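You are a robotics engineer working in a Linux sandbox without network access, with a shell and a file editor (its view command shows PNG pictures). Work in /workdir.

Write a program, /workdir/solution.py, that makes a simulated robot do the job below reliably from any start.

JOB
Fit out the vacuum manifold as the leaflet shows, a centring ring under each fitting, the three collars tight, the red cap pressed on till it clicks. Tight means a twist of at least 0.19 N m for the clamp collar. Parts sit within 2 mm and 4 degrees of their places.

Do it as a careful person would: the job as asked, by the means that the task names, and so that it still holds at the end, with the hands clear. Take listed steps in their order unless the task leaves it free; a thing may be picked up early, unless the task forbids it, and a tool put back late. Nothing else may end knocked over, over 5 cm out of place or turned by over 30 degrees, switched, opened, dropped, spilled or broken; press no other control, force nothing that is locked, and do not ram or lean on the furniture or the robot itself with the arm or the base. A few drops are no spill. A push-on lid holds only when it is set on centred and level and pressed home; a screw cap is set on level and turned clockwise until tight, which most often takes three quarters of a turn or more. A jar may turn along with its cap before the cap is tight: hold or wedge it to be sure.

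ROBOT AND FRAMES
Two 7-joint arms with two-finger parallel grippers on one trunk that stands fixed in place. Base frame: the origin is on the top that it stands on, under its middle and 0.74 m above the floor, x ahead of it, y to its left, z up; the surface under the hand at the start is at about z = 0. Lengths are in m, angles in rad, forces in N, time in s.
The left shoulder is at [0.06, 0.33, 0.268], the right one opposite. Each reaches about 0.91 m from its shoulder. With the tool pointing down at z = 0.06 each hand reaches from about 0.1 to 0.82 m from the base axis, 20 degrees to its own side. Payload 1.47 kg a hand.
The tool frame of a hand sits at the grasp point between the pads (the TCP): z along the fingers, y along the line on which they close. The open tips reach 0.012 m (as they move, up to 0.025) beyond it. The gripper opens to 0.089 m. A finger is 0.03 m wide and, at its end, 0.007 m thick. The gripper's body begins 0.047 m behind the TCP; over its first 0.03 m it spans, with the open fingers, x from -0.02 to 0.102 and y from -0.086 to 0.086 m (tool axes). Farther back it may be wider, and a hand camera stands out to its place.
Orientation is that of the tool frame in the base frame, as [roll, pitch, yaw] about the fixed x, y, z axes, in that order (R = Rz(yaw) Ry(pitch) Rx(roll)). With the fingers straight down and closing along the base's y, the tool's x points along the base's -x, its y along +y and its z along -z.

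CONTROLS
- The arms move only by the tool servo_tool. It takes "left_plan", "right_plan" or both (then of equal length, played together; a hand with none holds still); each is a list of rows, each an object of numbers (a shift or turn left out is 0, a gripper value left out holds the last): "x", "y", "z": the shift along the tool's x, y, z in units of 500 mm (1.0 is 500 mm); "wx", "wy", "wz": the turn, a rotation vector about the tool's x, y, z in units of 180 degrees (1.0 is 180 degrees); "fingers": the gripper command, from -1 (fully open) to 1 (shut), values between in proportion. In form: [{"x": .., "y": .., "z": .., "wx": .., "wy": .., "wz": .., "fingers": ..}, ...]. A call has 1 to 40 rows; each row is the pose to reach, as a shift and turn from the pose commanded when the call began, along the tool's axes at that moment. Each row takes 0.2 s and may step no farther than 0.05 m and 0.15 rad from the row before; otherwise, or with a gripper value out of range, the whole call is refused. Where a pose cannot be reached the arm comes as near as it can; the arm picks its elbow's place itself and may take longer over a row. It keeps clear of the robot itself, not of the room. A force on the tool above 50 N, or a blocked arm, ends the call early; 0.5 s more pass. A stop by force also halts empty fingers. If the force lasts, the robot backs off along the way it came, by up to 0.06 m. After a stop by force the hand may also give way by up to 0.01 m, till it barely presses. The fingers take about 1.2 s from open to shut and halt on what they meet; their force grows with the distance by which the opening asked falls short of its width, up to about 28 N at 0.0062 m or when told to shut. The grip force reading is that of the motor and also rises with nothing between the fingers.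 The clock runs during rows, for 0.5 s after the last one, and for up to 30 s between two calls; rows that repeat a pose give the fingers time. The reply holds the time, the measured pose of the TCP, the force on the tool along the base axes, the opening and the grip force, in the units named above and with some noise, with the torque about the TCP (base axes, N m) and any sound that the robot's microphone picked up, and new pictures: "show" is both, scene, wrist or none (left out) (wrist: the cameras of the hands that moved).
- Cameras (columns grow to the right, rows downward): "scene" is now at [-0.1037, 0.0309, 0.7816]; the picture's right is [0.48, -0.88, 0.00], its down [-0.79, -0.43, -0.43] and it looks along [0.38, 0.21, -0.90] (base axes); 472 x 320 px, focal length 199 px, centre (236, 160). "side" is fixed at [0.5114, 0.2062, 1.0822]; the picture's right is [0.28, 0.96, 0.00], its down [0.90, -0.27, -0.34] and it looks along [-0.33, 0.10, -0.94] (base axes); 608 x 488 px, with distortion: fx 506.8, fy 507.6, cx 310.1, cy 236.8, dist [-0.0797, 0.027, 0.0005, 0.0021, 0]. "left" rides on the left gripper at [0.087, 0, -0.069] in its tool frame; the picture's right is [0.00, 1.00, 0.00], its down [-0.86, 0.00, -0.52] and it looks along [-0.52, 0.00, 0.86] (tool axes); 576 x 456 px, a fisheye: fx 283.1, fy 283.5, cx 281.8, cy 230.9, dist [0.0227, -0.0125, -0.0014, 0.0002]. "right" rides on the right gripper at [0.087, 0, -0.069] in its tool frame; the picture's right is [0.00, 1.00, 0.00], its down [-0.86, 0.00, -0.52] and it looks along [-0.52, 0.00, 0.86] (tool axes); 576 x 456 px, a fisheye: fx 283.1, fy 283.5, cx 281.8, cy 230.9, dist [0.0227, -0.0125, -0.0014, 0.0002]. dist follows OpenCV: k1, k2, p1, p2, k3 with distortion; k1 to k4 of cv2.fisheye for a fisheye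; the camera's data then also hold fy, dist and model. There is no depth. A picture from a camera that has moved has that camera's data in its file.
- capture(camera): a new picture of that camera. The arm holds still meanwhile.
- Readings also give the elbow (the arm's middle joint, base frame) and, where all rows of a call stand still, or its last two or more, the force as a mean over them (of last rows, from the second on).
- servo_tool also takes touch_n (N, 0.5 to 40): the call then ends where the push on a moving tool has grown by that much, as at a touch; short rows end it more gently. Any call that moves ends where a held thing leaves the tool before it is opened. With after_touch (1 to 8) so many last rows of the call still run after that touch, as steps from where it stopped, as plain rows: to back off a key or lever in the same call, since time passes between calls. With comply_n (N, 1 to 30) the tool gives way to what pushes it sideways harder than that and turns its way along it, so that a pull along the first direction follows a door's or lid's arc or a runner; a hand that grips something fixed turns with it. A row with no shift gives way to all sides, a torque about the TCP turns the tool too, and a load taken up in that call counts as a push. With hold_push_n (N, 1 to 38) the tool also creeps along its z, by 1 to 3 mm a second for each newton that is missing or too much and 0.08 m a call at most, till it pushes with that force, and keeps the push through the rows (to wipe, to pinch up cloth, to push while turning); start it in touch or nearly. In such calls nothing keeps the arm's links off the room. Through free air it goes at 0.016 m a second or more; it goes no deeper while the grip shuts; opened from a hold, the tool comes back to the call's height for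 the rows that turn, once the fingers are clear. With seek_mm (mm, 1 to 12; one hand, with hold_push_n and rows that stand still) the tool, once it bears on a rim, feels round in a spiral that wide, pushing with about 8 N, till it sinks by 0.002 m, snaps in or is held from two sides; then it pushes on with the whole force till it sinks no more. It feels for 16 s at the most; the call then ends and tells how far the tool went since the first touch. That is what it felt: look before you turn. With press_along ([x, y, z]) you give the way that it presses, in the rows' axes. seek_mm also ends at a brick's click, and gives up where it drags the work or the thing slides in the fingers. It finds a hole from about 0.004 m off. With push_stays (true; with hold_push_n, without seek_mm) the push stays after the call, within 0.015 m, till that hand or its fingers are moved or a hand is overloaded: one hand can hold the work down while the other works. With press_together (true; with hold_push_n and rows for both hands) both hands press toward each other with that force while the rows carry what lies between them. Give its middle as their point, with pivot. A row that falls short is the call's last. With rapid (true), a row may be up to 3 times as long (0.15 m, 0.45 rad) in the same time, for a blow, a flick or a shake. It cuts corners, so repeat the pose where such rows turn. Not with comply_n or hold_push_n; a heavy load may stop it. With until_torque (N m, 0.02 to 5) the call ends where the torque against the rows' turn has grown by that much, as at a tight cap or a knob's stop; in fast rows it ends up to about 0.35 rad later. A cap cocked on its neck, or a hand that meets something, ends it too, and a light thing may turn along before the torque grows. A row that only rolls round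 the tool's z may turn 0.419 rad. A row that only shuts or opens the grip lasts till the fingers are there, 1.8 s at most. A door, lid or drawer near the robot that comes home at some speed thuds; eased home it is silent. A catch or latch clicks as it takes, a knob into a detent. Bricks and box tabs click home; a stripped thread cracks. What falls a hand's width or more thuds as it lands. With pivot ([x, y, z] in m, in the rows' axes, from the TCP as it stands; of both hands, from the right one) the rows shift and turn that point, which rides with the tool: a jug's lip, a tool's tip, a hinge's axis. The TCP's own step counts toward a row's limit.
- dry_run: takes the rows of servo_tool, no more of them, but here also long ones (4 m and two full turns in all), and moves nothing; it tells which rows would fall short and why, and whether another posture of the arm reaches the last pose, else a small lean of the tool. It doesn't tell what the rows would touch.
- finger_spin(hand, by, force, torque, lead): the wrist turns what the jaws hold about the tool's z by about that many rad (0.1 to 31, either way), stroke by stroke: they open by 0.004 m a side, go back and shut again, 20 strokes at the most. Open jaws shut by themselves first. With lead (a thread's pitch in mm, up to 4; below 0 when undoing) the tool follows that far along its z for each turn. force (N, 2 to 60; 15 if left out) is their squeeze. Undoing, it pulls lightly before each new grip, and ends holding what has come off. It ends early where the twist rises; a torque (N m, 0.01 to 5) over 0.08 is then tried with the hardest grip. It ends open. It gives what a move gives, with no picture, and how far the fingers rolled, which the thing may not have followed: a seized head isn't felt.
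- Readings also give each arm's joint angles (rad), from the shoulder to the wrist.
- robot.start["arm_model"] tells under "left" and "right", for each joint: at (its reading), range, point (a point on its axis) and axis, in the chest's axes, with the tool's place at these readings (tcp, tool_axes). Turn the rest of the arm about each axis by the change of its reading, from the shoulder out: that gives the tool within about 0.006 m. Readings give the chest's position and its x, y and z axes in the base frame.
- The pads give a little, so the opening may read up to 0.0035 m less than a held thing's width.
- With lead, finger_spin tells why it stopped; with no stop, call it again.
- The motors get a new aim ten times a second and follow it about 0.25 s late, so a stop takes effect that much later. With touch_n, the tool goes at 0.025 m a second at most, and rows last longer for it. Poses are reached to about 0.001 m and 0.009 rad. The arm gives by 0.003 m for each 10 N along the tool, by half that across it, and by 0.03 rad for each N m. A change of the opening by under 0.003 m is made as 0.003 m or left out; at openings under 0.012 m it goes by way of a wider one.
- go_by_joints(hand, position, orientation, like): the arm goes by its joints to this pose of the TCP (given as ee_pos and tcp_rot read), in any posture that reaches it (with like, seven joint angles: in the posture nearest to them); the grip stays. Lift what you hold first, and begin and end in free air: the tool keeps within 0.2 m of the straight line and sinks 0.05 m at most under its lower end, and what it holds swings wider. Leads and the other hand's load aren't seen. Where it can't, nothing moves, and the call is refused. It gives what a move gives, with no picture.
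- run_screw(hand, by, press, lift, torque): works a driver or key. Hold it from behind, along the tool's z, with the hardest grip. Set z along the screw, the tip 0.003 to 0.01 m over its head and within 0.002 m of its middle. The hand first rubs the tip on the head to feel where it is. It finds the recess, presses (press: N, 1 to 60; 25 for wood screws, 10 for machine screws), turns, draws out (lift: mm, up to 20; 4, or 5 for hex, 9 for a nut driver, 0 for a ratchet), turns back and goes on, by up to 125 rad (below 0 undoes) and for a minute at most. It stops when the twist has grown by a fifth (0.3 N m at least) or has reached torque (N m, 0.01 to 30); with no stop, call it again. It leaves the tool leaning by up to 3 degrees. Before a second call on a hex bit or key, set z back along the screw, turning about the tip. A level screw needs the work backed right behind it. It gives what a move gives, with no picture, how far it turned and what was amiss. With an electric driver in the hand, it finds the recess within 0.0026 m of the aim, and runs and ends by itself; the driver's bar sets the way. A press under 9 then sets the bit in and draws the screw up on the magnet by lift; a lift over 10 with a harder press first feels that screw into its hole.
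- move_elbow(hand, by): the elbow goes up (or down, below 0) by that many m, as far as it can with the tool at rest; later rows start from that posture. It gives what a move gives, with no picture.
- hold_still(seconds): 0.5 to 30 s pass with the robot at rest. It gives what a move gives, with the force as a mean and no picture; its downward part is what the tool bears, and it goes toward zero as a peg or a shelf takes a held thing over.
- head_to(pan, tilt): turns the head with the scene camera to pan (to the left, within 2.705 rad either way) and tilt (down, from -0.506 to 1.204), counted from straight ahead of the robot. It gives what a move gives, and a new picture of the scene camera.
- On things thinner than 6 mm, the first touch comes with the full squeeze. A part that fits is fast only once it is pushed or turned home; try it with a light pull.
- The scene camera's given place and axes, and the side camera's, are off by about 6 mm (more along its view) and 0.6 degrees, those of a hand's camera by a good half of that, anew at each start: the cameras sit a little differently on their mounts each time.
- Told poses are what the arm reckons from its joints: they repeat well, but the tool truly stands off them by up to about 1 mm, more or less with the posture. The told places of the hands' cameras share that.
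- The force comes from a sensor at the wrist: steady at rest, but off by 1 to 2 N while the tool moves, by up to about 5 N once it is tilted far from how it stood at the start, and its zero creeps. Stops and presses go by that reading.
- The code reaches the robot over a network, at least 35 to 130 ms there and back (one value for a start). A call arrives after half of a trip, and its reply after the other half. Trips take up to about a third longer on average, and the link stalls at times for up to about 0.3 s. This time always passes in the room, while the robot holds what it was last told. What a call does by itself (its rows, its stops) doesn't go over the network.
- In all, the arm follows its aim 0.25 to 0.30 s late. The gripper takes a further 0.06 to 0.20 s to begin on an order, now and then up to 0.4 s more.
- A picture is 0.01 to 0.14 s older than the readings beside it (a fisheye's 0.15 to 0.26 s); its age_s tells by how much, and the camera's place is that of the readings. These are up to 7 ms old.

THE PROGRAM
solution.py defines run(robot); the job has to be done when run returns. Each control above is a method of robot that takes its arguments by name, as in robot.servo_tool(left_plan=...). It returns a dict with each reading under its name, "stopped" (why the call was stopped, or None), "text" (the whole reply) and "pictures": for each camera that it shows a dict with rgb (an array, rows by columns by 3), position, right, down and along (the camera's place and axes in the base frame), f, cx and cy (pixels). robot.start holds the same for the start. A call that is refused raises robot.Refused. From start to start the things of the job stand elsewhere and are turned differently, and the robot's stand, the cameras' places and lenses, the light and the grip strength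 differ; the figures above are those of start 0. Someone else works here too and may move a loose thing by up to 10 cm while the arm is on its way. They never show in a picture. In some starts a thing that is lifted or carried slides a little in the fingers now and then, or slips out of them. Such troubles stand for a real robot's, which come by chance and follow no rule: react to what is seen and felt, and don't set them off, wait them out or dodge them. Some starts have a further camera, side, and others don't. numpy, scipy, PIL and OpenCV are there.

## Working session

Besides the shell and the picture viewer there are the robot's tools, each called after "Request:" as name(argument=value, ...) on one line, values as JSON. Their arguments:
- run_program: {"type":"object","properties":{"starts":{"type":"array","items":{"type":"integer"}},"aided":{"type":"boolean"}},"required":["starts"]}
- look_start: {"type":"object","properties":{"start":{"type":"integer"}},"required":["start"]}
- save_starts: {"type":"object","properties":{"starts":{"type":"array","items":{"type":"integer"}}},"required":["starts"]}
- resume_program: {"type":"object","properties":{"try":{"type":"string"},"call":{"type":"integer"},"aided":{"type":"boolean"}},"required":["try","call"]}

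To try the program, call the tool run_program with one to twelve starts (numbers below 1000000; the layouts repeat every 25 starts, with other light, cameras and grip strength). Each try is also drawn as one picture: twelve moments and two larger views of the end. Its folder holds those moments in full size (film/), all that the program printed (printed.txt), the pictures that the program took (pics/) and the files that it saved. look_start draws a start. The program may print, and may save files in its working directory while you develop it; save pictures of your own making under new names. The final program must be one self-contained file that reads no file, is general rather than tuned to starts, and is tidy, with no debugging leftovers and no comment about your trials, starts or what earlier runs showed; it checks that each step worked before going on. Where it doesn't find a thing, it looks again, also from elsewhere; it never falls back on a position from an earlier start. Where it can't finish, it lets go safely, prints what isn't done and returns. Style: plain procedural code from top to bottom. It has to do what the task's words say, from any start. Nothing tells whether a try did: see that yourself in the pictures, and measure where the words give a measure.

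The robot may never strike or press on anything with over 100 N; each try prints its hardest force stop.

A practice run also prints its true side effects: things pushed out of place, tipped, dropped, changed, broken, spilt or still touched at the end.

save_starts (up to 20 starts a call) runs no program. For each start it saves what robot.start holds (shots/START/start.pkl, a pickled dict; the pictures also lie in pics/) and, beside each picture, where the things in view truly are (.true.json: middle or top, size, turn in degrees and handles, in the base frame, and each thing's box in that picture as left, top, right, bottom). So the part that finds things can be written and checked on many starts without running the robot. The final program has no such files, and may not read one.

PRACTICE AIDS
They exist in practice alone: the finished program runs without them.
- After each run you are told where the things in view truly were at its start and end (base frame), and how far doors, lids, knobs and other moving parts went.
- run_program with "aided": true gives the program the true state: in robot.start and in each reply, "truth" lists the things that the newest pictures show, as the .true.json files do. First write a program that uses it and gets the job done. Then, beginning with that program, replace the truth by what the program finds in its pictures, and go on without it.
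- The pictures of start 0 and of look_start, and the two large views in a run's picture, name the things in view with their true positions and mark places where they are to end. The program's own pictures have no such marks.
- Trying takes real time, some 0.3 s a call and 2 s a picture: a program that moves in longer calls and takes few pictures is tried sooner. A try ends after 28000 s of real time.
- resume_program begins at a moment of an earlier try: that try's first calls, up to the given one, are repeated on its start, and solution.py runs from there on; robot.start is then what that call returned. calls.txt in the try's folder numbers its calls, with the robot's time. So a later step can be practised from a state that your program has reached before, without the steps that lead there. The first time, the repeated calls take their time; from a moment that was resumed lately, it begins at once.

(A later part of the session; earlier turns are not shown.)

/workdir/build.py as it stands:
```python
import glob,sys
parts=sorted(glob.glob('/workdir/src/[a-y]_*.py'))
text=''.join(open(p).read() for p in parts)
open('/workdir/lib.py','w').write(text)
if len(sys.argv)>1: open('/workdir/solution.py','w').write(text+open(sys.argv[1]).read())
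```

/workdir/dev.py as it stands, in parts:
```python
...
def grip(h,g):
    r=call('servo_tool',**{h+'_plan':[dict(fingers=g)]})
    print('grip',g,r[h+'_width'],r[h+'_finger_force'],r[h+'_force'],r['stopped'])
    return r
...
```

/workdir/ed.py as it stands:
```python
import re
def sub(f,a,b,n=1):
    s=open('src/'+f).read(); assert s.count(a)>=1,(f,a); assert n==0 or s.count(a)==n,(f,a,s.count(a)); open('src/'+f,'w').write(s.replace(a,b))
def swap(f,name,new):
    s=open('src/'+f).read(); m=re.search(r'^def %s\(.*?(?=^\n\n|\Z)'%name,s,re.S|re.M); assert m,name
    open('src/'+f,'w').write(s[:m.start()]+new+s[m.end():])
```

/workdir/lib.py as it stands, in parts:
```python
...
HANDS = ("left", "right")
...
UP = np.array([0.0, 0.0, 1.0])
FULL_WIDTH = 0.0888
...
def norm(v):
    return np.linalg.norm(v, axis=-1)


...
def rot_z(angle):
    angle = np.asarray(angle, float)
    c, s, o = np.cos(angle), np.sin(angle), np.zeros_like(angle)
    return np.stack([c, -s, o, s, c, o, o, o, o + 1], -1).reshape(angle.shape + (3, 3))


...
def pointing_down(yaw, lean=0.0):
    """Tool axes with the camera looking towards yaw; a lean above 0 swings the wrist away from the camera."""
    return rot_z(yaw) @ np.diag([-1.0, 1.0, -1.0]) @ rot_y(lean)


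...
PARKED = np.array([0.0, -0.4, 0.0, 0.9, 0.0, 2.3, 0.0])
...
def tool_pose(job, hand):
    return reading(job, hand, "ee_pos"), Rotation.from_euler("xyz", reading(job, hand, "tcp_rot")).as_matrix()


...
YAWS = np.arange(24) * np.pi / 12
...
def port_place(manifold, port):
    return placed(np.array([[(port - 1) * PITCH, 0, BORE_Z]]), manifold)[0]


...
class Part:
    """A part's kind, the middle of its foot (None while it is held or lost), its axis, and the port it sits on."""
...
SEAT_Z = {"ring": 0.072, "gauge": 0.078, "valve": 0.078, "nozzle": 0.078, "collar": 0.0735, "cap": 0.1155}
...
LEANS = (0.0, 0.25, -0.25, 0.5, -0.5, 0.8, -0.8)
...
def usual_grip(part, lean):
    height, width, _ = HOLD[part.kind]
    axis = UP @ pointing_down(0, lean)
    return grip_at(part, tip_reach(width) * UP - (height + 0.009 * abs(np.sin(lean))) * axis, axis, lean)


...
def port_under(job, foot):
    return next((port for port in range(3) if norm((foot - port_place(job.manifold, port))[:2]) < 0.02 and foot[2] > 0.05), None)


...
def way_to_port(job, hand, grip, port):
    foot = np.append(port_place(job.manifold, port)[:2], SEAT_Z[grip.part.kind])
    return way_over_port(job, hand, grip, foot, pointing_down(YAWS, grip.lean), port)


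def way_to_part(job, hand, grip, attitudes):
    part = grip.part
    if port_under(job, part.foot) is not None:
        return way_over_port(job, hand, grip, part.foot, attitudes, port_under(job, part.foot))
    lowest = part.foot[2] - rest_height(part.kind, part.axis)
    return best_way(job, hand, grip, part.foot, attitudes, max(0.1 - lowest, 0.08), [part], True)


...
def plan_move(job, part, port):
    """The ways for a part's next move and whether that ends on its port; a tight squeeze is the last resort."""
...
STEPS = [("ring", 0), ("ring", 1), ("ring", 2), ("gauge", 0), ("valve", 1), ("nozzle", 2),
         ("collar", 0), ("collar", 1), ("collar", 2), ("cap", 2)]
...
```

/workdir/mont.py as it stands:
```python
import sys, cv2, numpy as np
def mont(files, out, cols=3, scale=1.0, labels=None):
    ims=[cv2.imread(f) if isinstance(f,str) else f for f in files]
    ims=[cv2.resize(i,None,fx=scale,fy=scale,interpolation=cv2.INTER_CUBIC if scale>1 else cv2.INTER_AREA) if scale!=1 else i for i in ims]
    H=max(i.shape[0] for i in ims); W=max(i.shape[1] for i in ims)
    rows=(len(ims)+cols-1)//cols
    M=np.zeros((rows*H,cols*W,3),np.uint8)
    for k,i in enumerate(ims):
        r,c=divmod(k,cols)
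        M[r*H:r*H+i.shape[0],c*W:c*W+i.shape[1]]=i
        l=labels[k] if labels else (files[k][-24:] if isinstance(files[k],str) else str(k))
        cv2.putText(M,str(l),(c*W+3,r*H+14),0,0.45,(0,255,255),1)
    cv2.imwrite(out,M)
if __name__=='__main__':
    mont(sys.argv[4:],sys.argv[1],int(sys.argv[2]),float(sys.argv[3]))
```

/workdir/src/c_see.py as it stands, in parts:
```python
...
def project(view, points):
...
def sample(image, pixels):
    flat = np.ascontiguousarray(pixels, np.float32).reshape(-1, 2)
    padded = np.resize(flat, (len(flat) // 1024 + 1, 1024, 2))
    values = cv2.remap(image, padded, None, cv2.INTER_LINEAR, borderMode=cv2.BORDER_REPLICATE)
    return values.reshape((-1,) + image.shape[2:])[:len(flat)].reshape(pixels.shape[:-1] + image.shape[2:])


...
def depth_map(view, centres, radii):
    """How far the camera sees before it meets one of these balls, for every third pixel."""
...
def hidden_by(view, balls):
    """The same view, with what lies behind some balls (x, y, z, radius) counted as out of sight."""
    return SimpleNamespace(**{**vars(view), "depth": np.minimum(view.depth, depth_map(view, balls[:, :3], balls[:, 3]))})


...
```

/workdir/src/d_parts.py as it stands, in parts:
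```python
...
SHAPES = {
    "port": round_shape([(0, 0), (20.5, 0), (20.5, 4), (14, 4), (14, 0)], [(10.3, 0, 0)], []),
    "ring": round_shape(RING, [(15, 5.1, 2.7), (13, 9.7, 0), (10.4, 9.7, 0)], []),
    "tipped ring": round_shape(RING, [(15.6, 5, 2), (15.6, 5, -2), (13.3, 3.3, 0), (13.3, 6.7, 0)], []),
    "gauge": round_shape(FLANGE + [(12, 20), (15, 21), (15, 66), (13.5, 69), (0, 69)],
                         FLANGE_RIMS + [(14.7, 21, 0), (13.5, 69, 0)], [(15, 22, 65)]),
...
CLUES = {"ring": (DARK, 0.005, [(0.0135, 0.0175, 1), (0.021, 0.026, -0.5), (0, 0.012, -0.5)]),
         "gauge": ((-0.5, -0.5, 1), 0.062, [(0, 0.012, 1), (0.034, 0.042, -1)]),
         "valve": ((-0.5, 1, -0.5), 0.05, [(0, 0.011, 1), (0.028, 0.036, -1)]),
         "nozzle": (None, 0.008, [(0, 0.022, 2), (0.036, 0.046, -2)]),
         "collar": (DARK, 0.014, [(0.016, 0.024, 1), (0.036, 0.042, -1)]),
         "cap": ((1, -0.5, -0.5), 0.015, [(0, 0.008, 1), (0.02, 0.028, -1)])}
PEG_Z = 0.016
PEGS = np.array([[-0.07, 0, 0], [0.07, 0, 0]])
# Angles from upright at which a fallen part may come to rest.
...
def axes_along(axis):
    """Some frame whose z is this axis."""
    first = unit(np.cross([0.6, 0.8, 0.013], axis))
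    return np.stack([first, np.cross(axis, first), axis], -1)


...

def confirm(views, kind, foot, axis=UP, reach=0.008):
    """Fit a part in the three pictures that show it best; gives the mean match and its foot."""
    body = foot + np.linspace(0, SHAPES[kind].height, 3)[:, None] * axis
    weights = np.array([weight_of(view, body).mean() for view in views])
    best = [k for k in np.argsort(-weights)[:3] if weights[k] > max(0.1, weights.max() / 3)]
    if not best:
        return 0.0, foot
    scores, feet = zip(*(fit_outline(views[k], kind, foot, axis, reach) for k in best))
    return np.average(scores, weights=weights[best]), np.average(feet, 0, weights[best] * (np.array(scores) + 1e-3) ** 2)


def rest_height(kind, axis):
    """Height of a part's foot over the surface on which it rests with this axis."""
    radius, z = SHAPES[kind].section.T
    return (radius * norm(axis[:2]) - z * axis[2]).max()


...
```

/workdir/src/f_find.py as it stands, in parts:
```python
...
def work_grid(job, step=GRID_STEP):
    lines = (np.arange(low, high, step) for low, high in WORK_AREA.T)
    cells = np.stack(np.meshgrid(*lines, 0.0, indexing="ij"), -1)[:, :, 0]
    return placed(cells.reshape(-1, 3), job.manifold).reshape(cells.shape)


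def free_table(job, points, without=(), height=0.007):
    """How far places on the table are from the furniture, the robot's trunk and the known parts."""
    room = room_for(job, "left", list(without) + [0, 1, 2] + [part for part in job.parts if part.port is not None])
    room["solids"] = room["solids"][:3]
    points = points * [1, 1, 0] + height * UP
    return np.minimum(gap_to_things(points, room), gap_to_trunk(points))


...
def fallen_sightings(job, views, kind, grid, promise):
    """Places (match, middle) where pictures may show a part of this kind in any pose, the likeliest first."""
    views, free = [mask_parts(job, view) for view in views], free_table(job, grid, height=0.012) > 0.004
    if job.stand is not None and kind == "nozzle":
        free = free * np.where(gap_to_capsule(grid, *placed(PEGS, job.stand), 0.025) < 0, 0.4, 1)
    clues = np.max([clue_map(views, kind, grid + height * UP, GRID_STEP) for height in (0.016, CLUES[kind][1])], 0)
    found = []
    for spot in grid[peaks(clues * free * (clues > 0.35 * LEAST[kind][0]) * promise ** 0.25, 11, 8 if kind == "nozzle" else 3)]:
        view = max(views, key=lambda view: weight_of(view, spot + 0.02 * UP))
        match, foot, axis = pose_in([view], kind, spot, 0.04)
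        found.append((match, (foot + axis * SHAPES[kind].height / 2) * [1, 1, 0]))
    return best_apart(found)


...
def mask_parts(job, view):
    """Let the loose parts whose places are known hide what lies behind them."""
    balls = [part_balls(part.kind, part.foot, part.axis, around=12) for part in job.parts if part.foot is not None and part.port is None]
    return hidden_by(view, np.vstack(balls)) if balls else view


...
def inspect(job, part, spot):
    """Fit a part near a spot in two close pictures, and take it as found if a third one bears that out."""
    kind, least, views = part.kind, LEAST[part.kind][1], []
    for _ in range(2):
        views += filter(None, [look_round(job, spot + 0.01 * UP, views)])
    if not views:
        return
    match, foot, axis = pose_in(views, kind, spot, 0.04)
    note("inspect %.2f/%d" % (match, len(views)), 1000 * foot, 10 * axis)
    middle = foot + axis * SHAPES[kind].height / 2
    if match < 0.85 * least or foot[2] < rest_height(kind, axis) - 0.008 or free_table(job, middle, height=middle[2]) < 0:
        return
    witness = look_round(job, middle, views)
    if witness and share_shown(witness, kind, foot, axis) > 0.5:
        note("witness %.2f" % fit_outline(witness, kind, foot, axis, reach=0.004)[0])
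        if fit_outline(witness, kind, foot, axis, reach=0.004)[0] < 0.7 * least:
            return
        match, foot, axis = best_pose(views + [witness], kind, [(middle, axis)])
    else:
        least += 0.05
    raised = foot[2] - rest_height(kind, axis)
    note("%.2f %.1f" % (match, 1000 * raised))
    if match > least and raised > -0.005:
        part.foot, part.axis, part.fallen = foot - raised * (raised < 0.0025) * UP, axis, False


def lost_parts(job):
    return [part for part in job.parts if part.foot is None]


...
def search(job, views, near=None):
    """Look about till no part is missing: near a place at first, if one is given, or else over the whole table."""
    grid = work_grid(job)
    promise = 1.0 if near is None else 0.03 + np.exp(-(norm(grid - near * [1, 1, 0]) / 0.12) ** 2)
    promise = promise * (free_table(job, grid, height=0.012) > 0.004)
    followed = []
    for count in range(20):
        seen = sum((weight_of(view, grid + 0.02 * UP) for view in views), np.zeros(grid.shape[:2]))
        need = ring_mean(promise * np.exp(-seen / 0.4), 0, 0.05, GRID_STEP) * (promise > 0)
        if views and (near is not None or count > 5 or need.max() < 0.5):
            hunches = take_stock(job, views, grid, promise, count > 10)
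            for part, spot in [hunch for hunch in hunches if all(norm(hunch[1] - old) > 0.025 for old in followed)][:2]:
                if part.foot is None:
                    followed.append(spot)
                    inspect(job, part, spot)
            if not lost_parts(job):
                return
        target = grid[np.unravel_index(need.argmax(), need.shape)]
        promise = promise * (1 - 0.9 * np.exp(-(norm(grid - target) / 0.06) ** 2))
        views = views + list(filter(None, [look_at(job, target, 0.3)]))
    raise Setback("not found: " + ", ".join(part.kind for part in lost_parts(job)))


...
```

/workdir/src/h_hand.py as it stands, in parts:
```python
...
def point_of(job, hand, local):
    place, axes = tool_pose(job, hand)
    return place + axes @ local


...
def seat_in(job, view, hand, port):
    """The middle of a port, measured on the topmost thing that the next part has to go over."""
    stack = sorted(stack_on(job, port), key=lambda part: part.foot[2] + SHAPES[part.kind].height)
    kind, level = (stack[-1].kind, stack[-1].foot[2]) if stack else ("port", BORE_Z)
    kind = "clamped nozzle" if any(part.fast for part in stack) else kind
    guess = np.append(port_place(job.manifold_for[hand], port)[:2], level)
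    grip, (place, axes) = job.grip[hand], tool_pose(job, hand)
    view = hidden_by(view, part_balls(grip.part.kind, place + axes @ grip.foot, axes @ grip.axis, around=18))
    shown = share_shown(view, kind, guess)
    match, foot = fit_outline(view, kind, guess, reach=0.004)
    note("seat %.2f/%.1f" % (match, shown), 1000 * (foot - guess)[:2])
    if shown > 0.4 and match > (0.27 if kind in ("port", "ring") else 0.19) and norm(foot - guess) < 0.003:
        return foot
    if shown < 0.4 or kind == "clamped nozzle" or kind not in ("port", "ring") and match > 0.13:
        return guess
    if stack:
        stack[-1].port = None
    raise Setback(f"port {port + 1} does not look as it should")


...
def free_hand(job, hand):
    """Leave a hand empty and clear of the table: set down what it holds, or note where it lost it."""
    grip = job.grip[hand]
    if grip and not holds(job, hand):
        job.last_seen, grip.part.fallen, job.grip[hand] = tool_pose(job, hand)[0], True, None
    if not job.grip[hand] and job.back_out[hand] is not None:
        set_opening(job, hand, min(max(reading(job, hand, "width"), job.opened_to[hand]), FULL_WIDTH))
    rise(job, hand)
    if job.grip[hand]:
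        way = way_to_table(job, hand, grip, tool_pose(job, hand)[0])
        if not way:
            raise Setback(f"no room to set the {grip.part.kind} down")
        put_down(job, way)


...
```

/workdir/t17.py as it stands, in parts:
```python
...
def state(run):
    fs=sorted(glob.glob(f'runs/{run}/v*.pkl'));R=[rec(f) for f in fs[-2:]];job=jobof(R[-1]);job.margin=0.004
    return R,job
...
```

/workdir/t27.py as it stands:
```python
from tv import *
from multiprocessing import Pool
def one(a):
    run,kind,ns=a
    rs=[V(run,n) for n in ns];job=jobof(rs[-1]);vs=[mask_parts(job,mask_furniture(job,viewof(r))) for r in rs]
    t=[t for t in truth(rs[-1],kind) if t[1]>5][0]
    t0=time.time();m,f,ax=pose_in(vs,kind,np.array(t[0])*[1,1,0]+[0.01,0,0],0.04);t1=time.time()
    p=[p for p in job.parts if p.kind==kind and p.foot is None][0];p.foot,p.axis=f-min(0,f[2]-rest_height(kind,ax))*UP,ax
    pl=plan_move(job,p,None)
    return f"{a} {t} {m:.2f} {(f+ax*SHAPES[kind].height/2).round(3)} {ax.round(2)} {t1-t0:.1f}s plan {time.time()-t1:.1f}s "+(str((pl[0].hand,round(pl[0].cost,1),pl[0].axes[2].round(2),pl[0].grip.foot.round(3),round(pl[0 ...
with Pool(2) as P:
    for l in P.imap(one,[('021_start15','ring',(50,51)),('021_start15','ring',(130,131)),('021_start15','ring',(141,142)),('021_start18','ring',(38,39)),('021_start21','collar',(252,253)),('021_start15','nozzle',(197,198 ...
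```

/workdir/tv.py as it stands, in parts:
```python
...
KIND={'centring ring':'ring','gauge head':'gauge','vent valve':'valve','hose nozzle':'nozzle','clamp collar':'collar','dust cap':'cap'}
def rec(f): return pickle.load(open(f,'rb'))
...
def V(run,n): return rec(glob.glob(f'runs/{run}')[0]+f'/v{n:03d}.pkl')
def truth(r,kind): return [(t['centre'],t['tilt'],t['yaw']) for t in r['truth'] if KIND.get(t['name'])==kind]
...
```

```bash
cd /workdir && cp -r src src_022 && cat > e1.py <<'E'
from ed import *
swap('c_see.py','hidden_by','''def hidden_by(view, balls, before=0.0):
    """The same view, with what lies behind some balls (x, y, z, radius), or just before them, out of sight."""
    depth = np.minimum(view.depth, depth_map(view, balls[:, :3], balls[:, 3]) - before)
    return SimpleNamespace(**{**vars(view), "depth": depth})
''')
sub('f_find.py','''    return hidden_by(view, np.vstack(balls)) if balls else view''','''    return hidden_by(view, np.vstack(balls) + [0, 0, 0, 0.001], 0.025) if balls else view''')
sub('f_find.py','"""Let the loose parts whose places are known hide what lies behind them."""','"""Blank out the loose parts whose places are known."""')
sub('d_parts.py','''def confirm(views''','''def colour_fits(views, kind, foot, axis):
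    """Whether pictures show the part's own colour where it is thought to be."""
    mix, height, annuli = CLUES[kind]
    if mix is None:
        return True
    circle = rot_z(np.arange(24) * np.pi / 12)[:, :, 0]
    core = foot + (np.mean(annuli[0][:2]) * circle + height * UP) @ axes_along(axis).T
    inside, outside = (np.mean([np.median(sample(view.colour, project(view, points)) @ mix) for view in views])
                       for points in (core, core.mean(0) + 0.04 * circle))
    return inside - outside > LEAST_COLOUR[kind]


def confirm(views''')
sub('d_parts.py','PEG_Z = 0.016\n','LEAST_COLOUR = {"ring": 0.5, "gauge": 0.1, "valve": 0.1, "collar": 0.35, "cap": 0.4}\nPEG_Z = 0.016\n')
sub('f_find.py','''        found.append((match, (foot + axis * SHAPES[kind].height / 2) * [1, 1, 0]))''','''        fits = colour_fits([view], kind, foot, axis)
        found.append((match, (foot + axis * SHAPES[kind].height / 2) * [1, 1, 0]) if fits else (0.5 * match, spot))''')
sub('f_find.py','''    if match < 0.85 * least or foot[2] < rest_height(kind, axis) - 0.008 or free_table(job, middle, height=middle[2]) < 0:
        return
''','''    possible = foot[2] > rest_height(kind, axis) - 0.008 and free_table(job, middle, height=middle[2]) > 0
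    if match < 0.85 * least or not possible or not colour_fits(views, kind, foot, axis):
        return
''')
sub('f_find.py','''    grid = work_grid(job)
    promise = 1.0 if near''','''    if near is not None and port_under(job, near) is not None:
        for part in lost_parts(job):
            inspect(job, part, np.append(port_place(job.manifold, port_under(job, near))[:2], SEAT_Z[part.kind]))
        if not lost_parts(job):
            return
    grid = work_grid(job)
    promise = 1.0 if near''')
sub('h_hand.py','job.last_seen, grip.part.fallen, job.grip[hand] = tool_pose(job, hand)[0], True, None','job.last_seen, grip.part.fallen, job.grip[hand] = point_of(job, hand, grip.foot), True, None')
E
python3 e1.py && python3 build.py && export OMP_NUM_THREADS=1 OPENBLAS_NUM_THREADS=1 && python3 t27.py; cat f1.py; cat lay.py | head -30
```

```text
('021_start15', 'ring', (50, 51)) ([0.479, 0.339, 0.017], 90, 114.0) 0.62 [0.48  0.339 0.018] [-0.92 -0.4   0.  ] 3.1s plan 3.1s ('left', np.float64(0.3), array([ 0.,  0., -1.]), array([0.005, 0.   , 0.016]), np.float64(0.0), np.float64(0.0), 0.004)
('021_start15', 'ring', (130, 131)) ([0.496, 0.341, 0.017], 90, -179.0) 0.55 [0.496 0.341 0.017] [-0.03  1.    0.  ] 2.7s plan 3.6s ('left', np.float64(0.3), array([ 0.,  0., -1.]), array([0.005, 0.   , 0.016]), np.float64(0.0), np.float64(0.0), 0.004)
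('021_start15', 'ring', (141, 142)) ([0.496, 0.341, 0.017], 90, -179.0) 0.55 [0.496 0.341 0.018] [-0.02  1.    0.  ] 3.3s plan 2.9s ('left', np.float64(0.2), array([-0.,  0., -1.]), array([0.005, 0.   , 0.016]), np.float64(0.0), np.float64(0.0), 0.004)
('021_start18', 'ring', (38, 39)) ([0.247, 0.333, 0.01], 25, 81.0) 0.73 [0.246 0.333 0.009] [ 0.38 -0.04  0.92] 2.8s plan 1.0s ('left', np.float64(1.5), array([-0.07, -0.27, -0.96]), array([-0.001,  0.   ,  0.03 ]), np.float64(0.21), np.float64(1.0), 0.004)
('021_start21', 'collar', (252, 253)) ([0.465, -0.028, 0.027], 90, -152.0) 0.49 [ 0.465 -0.028  0.026] [-0.47  0.88 -0.  ] 4.9s plan 0.6s ('left', np.float64(1.8), array([-0.  ,  0.26, -0.97]), array([-0.016,  0.   ,  0.019]), np.float64(1.15), np.float64(0.91), 0.004)
('021_start15', 'nozzle', (197, 198)) ([0.267, 0.292, 0.013], 105, -45.0) 0.33 [0.267 0.292 0.012] [ 0.85  0.48 -0.24] 3.2s plan 0.4s ('left', np.float64(1.5), array([-0.55,  0.25, -0.79]), array([-0.024,  0.   ,  0.035]), np.float64(1.15), np.float64(1.0), 0.004)
('021_start14', 'nozzle', (71, 72)) ([0.391, 0.218, 0.013], 106, 39.0) 0.31 [0.391 0.218 0.014] [-0.29  0.92 -0.27] 3.3s plan 0.4s ('left', np.float64(1.3), array([-0.43, -0.25, -0.87]), array([-0.026,  0.   ,  0.029]), np.float64(1.15), np.float64(0.97), 0.004)
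('021_start14', 'cap', (125, 126)) ([0.392, 0.044, 0.01], 88, 84.0) 0.58 [0.392 0.043 0.011] [ 0.99 -0.15  0.  ] 1.1s plan 1.4s ('left', np.float64(1.3), array([-0.,  0., -1.]), array([0.016, 0.   , 0.017]), np.float64(0.0), np.float64(0.0), 0.004)
('021_start15', 'gauge', (160, 161)) ([0.509, 0.296, 0.018], 95, 99.0) 0.55 [0.51  0.296 0.018] [ 0.98 -0.15 -0.08] 4.6s plan 0.5s ('left', np.float64(1.1), array([-0.25,  0.  , -0.97]), array([-0.049,  0.   ,  0.03 ]), np.float64(1.15), np.float64(0.97), 0.004)
from tv import *
import sys
from multiprocessing import Pool
CAL={}
for d in sorted(glob.glob('runs/01[345]*')):
    if os.path.exists(d+'/cal.pkl'): CAL[int(d.split('start')[1])%25]=rec(d+'/cal.pkl')
MAN=rec('manifolds.pkl')
def layout(i):
    T=rec("all.pkl")[i];job=SimpleNamespace(stand=None,state={},parts=[],parked={h:True for h in HANDS},load={h:None for h in HANDS})
    for h in HANDS: job.state[h+'_joint angles']=PARKED.copy();job.state[h+'_width']=FULL_WIDTH
    job.manifold=CAL[i][1]['left'] if i in CAL else np.array(MAN[i][-1] if len(MAN[i])==2 else MAN[i])
    for t in T:
        if t['name'] in KIND:
            p=Part(KIND[t['name']]);p.foot=np.array(t['centre'][:2]+[t['foot_top_z'][0]]);job.parts.append(p)
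        if t['name']=='ring stand': job.stand=np.array(t['centre'][:2]+[np.radians(t['yaw'])])
        if t['name']=='leaflet':
            y=np.radians(t['yaw']);job.leaflet=np.append(np.array(t['centre'][:2])-rot_z(y)[:2,1]*0.096,y)
    if i in CAL: job.leaflet=CAL[i][2]
    return job
def test(i):
    try: job=layout(i)
    except Exception as e: return f'{i} -- {e!r}'
    out=f'{i:2d} n={len(job.parts)} ';t0=time.time()
    for kind,port in [('ring',0),('ring',1),('ring',2),('gauge',0),('valve',1),('nozzle',2),('collar',0),('collar',1),('collar',2),('cap',2)]:
        c=[p for p in job.parts if p.kind==kind and p.port is None]
        if not c: out+=f'{kind[:3]}? ';continue
        part=c[0];got=None
        for lean in LEANS:
            for h in HANDS:
                a=way_to_part(job,h,part,lean)
                if a:
                    b=way_to_port(job,h,kind,port,lean)
                    if b and (got is None or a.cost+b.cost<got[0]): got=(a.cost+b.cost,h,lean)
            if got: break
        out+=(f'{got[1][0]}{got[0]:.1f}'+(f'/{kind[:3]}{got[2]}' if got[2] else '') if got else f'FAIL-{kind}{part.foot[:2]}')+' '
        part.port=port;part.foot=np.append(port_place(job.manifold,port)[:2],SEAT_Z[kind])
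    return out+'%.0fs'%(time.time()-t0)
if __name__=='__main__':
    with Pool(2) as P:
        for o in P.imap(test,[int(a) for a in sys.argv[1:]] or [i for i in range(25) if i!=17]): print(o,flush=True)
import pickle,json,glob,os
def things(i):
    seen={}
    for f in glob.glob(f'shots/{i}/pics/*.true.json'):
        for t in json.load(open(f))['things']:
            seen[(t['name'],tuple(t['centre']))]=t
    return sorted(seen.values(),key=lambda t:t['name'])
if __name__=='__main__':
  for i in range(25):
    if not os.path.exists(f'shots/{i}/start.pkl'): continue
    s=pickle.load(open(f'shots/{i}/start.pkl','rb'))
    print(i, s['left_ee_pos'], s['right_ee_pos'], list(s['pictures'])[3:], s.get('head pan, tilt'), s['pictures']['scene']['position'])
    if i>8: print('    ',' '.join(f"{t['name'].split()[-1]}({t['centre'][0]:.2f},{t['centre'][1]:.2f}{','+str(int(t['yaw'])) if t['name'] in('leaflet','ring stand') else ''})" for t in things(i)))
```

```bash
cd /workdir && cat > f2.py <<'E'
from tv import *
import sys
from multiprocessing import Pool
CAL={}
for d in sorted(glob.glob('runs/01[345]*')):
    if os.path.exists(d+'/cal.pkl'): CAL[int(d.split('start')[1])%25]=rec(d+'/cal.pkl')
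MAN=rec('manifolds.pkl')
def layout(i):
    T=rec("all.pkl")[i];job=SimpleNamespace(stand=None,state={},parts=[],parked={h:True for h in HANDS},grip={h:None for h in HANDS},shunned=[],margin=0.004,slack=0.016,rng=np.random.default_rng(0),trail={h:None for h in HANDS})
    for h in HANDS: job.state[h+'_joint angles']=PARKED.copy();job.state[h+'_width']=FULL_WIDTH
    job.manifold=CAL[i][1]['left'] if i in CAL else np.array(MAN[i][-1] if len(MAN[i])==2 else MAN[i])
    for t in T:
        if t['name'] in KIND:
            p=Part(KIND[t['name']]);p.foot=np.array(t['centre'][:2]+[t['foot_top_z'][0]]);job.parts.append(p)
        if t['name']=='ring stand': job.stand=np.array(t['centre'][:2]+[np.radians(t['yaw'])])
        if t['name']=='leaflet':
            y=np.radians(t['yaw']);job.leaflet=np.append(np.array(t['centre'][:2])-rot_z(y)[:2,1]*0.096,y)
    if i in CAL: job.leaflet=CAL[i][2]
    return job
def test(i):
    try: job=layout(i)
    except Exception as e: return f'{i} -- {e!r}'
    out=f'{i:2d} n={len(job.parts)} ';t0=time.time()
    for kind,port in STEPS:
        c=sorted([p for p in job.parts if p.kind==kind and p.port is None],key=lambda part: norm((part.foot - port_place(job.manifold, port))[:2]))
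        if not c: out+=f'{kind[:3]}? ';continue
        pl=next(filter(None,(plan_move(job,p,port) for p in c)),None)
        part=pl[0].grip.part if pl else c[0]
        out+=(f'{pl[0].hand[0]}{pl[0].cost+pl[1].cost:.1f}'+(f'/{kind[:3]}{pl[0].grip.lean:.2f}' if pl[0].grip.lean else '')+('' if pl[2] else '!STAGE')+('' if job.margin>0.003 else '!tight') if pl else f'FAIL-{kind}{part.foot[:2]}')+' '
        part.port=port;part.foot=np.append(port_place(job.manifold,port)[:2],SEAT_Z[kind])
    return out+'%.0fs'%(time.time()-t0)
if __name__=='__main__':
    with Pool(2) as P:
        for o in P.imap(test,[int(a) for a in sys.argv[1:]] or [i for i in range(25) if i!=17]): print(o,flush=True)
E
export OMP_NUM_THREADS=1 OPENBLAS_NUM_THREADS=1; timeout 550 python3 f2.py
```

```text
 0 n=10 l1.5/rin-0.25 l2.2 l1.6 l0.7 r0.7 l1.3/noz-0.50 r1.3 r0.9 l0.8 r0.5 16s
 1 n=10 l1.2 l1.1 l1.3 l0.4 l0.3 r0.3/noz-0.25 r2.7 r2.2 r0.9 r0.7 12s
 2 n=10 l1.6 l1.9 l1.5 r0.2 r0.7/val-0.25 l0.5 r1.2 r1.6 r2.0 r1.1/cap-0.25 16s
 3 n=10 l2.9 l2.0 l1.5 l0.9 l1.0 l0.6 r1.2 r1.2 l0.7 r1.3/cap-0.25 11s
 4 n=10 l1.6 l1.6 l1.5 r0.2 l0.5 l0.5 r1.8/col-0.25 l7.7 r1.1 r1.2/cap-0.25 15s
 5 n=10 l1.4 l1.4 l1.3 r0.6 l0.8 r0.3 r1.4 r0.8/col-0.25 l2.0 r0.9 13s
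 6 n=10 l1.6 l2.1 l2.3 l0.4 r0.2 l1.2 r1.5 r1.0 r1.2 r1.0/cap-0.25 14s
 7 n=10 l1.1 l1.1 l1.3 l0.4 r0.6/val-0.25 l0.8 r2.5 r2.3 r0.9 r0.8 14s
 8 n=10 l1.5 l1.6 l1.4 l0.3 r0.3 r0.3 r1.2 l1.1 l0.9 r0.8 16s
 9 n=10 l1.6 l2.1 l2.2 r0.4/gau0.25 l0.6 l1.2 r3.1/col-0.25 r0.7 l3.1 r0.9 16s
10 n=10 l1.3/rin-0.25 r1.8 l3.1 r0.3 r0.6 l1.7 l1.8 l0.7/col0.25 r2.4/col-0.25 l0.5 19s
11 n=10 l1.5 l1.5 l1.4 l0.3 r1.2 r0.3 r1.2 r2.2/col-0.25 r1.9 l0.9 14s
12 n=10 l1.7 l1.6 l1.5 r0.2 l0.4 r0.6 r2.5 l1.3 l1.2/col-0.25 r1.6/cap-0.25 15s
13 n=10 l1.6 l2.1 l2.3 l0.4 r0.3/val0.25 l1.5 r1.5 r1.4 l2.8 l1.1/cap-0.50 14s
14 n=10 l1.6 l1.6 l1.5 r0.2 l1.7 r0.6 r1.8/col-0.25 r0.9 l0.8/col-0.25 l1.1/cap-0.50 18s
15 n=10 l1.5 l1.6 l1.4 r0.3 r1.0/val-0.25 r0.4 r2.4/col0.25 l1.0 r2.3/col-0.25 r1.1/cap-0.50 17s
16 n=10 l1.6/rin-0.25 l2.4 l1.7 r0.6/gau-0.25 l0.6 r1.1/noz-0.25 r1.3 r1.1 l0.7 r0.7 19s
18 n=10 r1.0/rin-0.25 l6.8 l2.8 r1.8/gau0.80 r0.3 r1.0 l2.0 l0.7 l0.6 r1.3 18s
19 n=10 r1.0 l1.5 l1.4 r0.4 l0.4 l1.0 r1.2 r1.2/col-0.25 l1.8/col-0.25 r0.8/cap-0.25 15s
20 n=10 l1.3 l1.4 l1.3 r0.3/gau-0.25 l1.0 l0.5 r2.0 r2.1/col0.25 l1.1 l0.9 16s
21 n=10 l2.8 l1.4 l0.9 l2.0/gau-0.25 l2.0/val-0.25 l0.5 r1.2 l1.2 l0.7 r1.6/cap-0.25!STAGE!tight 29s
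22 n=10 l1.5 l1.6 l1.5 l0.4 r0.2 l0.6 l1.6/col-0.25 l0.6/col-0.25 r1.0/col-0.25 l0.9 15s
23 n=10 l1.6/rin-0.25 l2.2 l1.6 l1.2 r0.3 l0.7 r1.7 r1.0/col-0.25 r0.6 l1.2 16s
24 n=10 l1.7 l1.7 l1.6 r0.4 l0.5 l0.5 r1.3 r0.6/col-0.25 r0.9 l1.7 14s
```

```bash
cd /workdir && cat > t31.py <<'E'
from f2 import *
job=layout(21)
print(job.manifold,job.leaflet,job.stand)
for p in job.parts: print(p.kind,p.foot)
for kind,port in STEPS[:-1]:
    part=[p for p in job.parts if p.kind==kind and p.port is None][0]
    part.port=port;part.foot=np.append(port_place(job.manifold,port)[:2],SEAT_Z[kind])
cap=[p for p in job.parts if p.kind=='cap'][0]
for job.margin,job.slack in ((0.004,0.016),(0.001,0.009)):
  for lean in LEANS:
    for h in HANDS:
        g=usual_grip(cap,lean);w=way_to_part(job,h,g,pointing_down(YAWS,lean));o=way_to_port(job,h,g,2)
        print(job.margin,lean,h,w and round(w.cost,1),o and round(o.cost,1))
E
python3 t31.py; ls runs | grep -E "start(21|46)$"; grep -h "^cap2" runs/*start21/log.txt runs/*start46/log.txt | cut -c1-150
```

```text
[ 0.2673  0.2087 -1.5708] [ 0.5209  0.2202 -1.8151] None
ring [0.256 0.554 0.016]
ring [0.252 0.484 0.016]
ring [0.248 0.414 0.016]
collar [0.364 0.062 0.   ]
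collar [ 0.417 -0.126  0.   ]
collar [ 0.14  -0.092  0.   ]
cap [0.301 0.136 0.   ]
gauge [0.118 0.441 0.   ]
nozzle [0.455 0.486 0.   ]
valve [0.011 0.442 0.   ]
0.004 0.0 left None 0.2
0.004 0.0 right None 0.1
0.004 0.25 left None 0.3
0.004 0.25 right None 0.2
0.004 -0.25 left None 0.1
0.004 -0.25 right None 0.1
0.004 0.5 left None 0.4
0.004 0.5 right None 0.3
0.004 -0.5 left None 0.1
0.004 -0.5 right None 0.1
0.004 0.8 left None 0.5
0.004 0.8 right None 0.3
0.004 -0.8 left None 0.1
0.004 -0.8 right None 0.1
0.001 0.0 left None 0.2
0.001 0.0 right None 0.1
0.001 0.25 left None 0.3
0.001 0.25 right None 0.2
0.001 -0.25 left None 0.1
0.001 -0.25 right None 0.1
0.001 0.5 left None 0.4
0.001 0.5 right None 0.3
0.001 -0.5 left None 0.1
0.001 -0.5 right None 0.1
0.001 0.8 left None 0.5
0.001 0.8 right None 0.3
0.001 -0.8 left None 0.1
0.001 -0.8 right None 0.1
015_start46
021_start21
022_start21
cap2 r c1.6 l0.25>-0.25 <<stage>>; v150 hover 0.69 [-0.2  0.2  0. ]; v151 near 0.60 [ 0.2 -0.1]; grep: runs/*start46/log.txt: No such file or directory
```

```bash
cd /workdir && grep -n "cap2" -A6 runs/02[12]_start21/log.txt | cut -c1-260; python3 - <<'E'
from tv import *
r=V('022_start21',150);print(r['manifold'],truth(r,'cap'),[p for p in r['parts'] if p[0]=='cap'])
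ims=[V('022_start21',n)['picture']['rgb'][:,:,::-1] for n in (150,151)]
cv2.imwrite('v/a.png',np.hstack(ims))
E
```

```text
runs/021_start21/log.txt:27:cap2 r c1.6 l0.25>-0.25 <<stage>>; v150 hover 0.69 [-0.2  0.2  0. ]; v151 near 0.60 [ 0.2 -0.1]; 
runs/021_start21/log.txt-28-SET: no hand gets at the collar; v152 v153 v154 inspect 0.44/2 [469.8 -37.7  27.3] [-4.8  8.8  0. ]; 
runs/021_start21/log.txt-29-SET: no hand gets at the collar; v155 v156 v157 inspect 0.00/2 [41.4 10.7  4.8] [-9.4 -2.8 -2.1]; v158 v159 v160 inspect 0.49/2 [286.8 253.8  13.8] [-9.9  0.  -1.5]; v161 v162 v163 inspect 0.36/2 [232.6 820.6 -63.7] [  0.1 -10.   -0
runs/021_start21/log.txt-30-SET: not found: collar; v187 v188 v189 inspect 0.44/2 [469.4 -37.6  27. ] [-4.7  8.8  0. ]; 
runs/021_start21/log.txt-31-SET: no hand gets at the collar; v190 v191 v192 inspect 0.42/2 [288.9 125.2  53.1] [-10.   -0.    0.2]; 
runs/021_start21/log.txt-32-SET: no hand gets at the collar; v193 v194 v195 inspect 0.47/2 [469.8 -37.4  26.9] [-4.7  8.8 -0. ]; 
runs/021_start21/log.txt-33-SET: no hand gets at the collar; v196 v197 v198 inspect 0.19/2 [266.2 265.1  10.1] [ 9.6 -0.5 -2.9]; v199 v200 v201 inspect 0.21/2 [ -66.1 -134.8    9.2] [ 9.9 -0.4  0.9]; v202 v203 inspect 0.40/2 [279.4 242.   55.8] [-9.9 -0.  -1.6Traceback (most recent call last):
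  File "<stdin>", line 2, in <module>
  File "/workdir/tv.py", line 29, in V
    def V(run,n): return rec(glob.glob(f'runs/{run}')[0]+f'/v{n:03d}.pkl')
                         ~~~^^^^^^^^^^^^^^^^^^^^^^^^^^^^^^^^^^^^^^^^^^^^^^
  File "/workdir/tv.py", line 21, in rec
    def rec(f): return pickle.load(open(f,'rb'))
                                   ~~~~^^^^^^^^
FileNotFoundError: [Errno 2] No such file or directory: 'runs/022_start21/v150.pkl'
```

View /workdir/v/a.png

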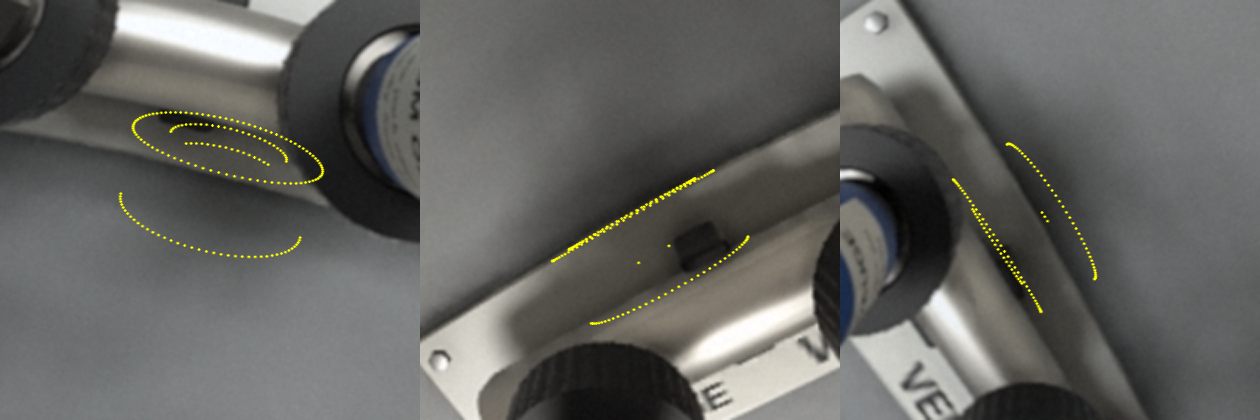

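```bash
cd /workdir && python3 - <<'E'
from tv import *
r=V('021_start21',150);print(r['manifold'],truth(r,'cap'),[p for p in r['parts'] if p[0]=='cap'])
r=V('021_start21',20);print(r['manifold'],r['leaflet'],truth(r,'cap'),[p for p in r['parts'] if p[0]=='cap'])
ims=[V('021_start21',n)['picture']['rgb'][:,:,::-1] for n in (150,151)]
cv2.imwrite('v/a.png',np.hstack(ims))
E
```

```text
[ 0.2523  0.2    -1.5723] [([0.301, 0.136, 0.012], 0, -112.0)] [('cap', array([0.2997, 0.1365, 0.    ]), array([0., 0., 1.]), None)]
[ 0.2523  0.2    -1.5723] [ 0.5353  0.2243 -1.7664] [([0.301, 0.136, 0.012], 0, -112.0)] [('cap', None, array([0., 0., 1.]), None)]
```

View /workdir/v/a.png

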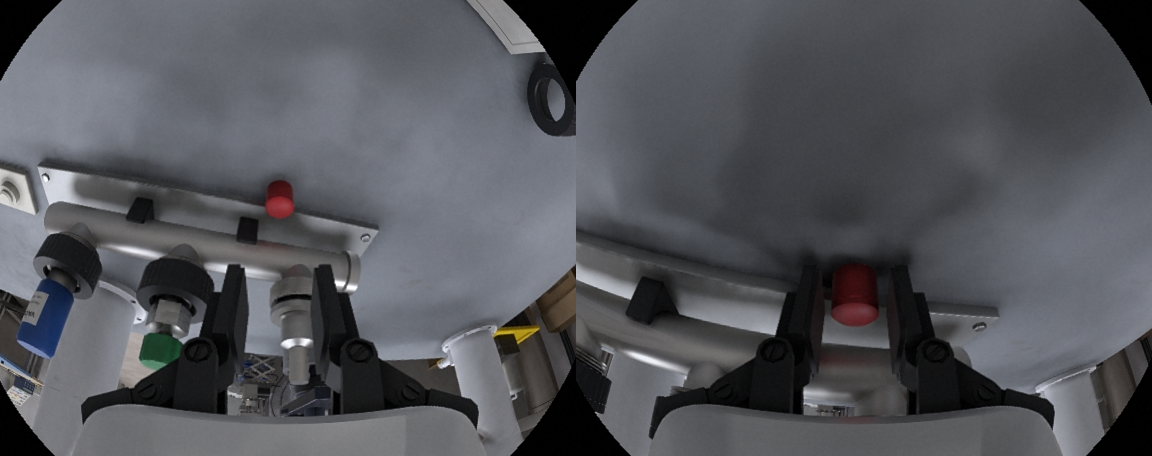

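```bash
cd /workdir && python3 - <<'E'
s=open('f2.py').read()
s=s.replace("MAN=rec('manifolds.pkl')","""MAN=rec('manifolds.pkl')
for d in sorted(glob.glob('runs/0[2-9]*')):
    if os.path.exists(d+'/v022.pkl'):
        r=rec(d+'/v022.pkl');CAL[int(d.split('start')[1])%25]=(None,{'left':r['manifold']},r['leaflet'])""")
open('f2.py','w').write(s)
E
export OMP_NUM_THREADS=1 OPENBLAS_NUM_THREADS=1; python3 t31.py | tail -28 | head -14;  python3 f2.py 21 18; python3 build.py hook.py
```

```text
0.004 0.0 left None 0.2
0.004 0.0 right None 0.1
0.004 0.25 left None 0.3
0.004 0.25 right None 0.3
0.004 -0.25 left None 0.1
0.004 -0.25 right None 0.1
0.004 0.5 left None 0.4
0.004 0.5 right None 0.3
0.004 -0.5 left 1.0 0.1
0.004 -0.5 right 1.1 0.1
0.004 0.8 left 1.4 0.5
0.004 0.8 right 1.5 0.4
0.004 -0.8 left None 0.1
0.004 -0.8 right None 0.1
21 n=10 l3.1 l1.4 l0.9 l2.0/gau-0.25 l2.0/val-0.25 l0.5 r1.2 l1.2 l0.7 r1.2/cap-0.50 15s
18 n=10 r1.0/rin-0.25 l6.8 l2.8 r1.8/gau0.80 r0.3 r1.0 l2.0 l0.7 l0.6 r1.3 18s
```

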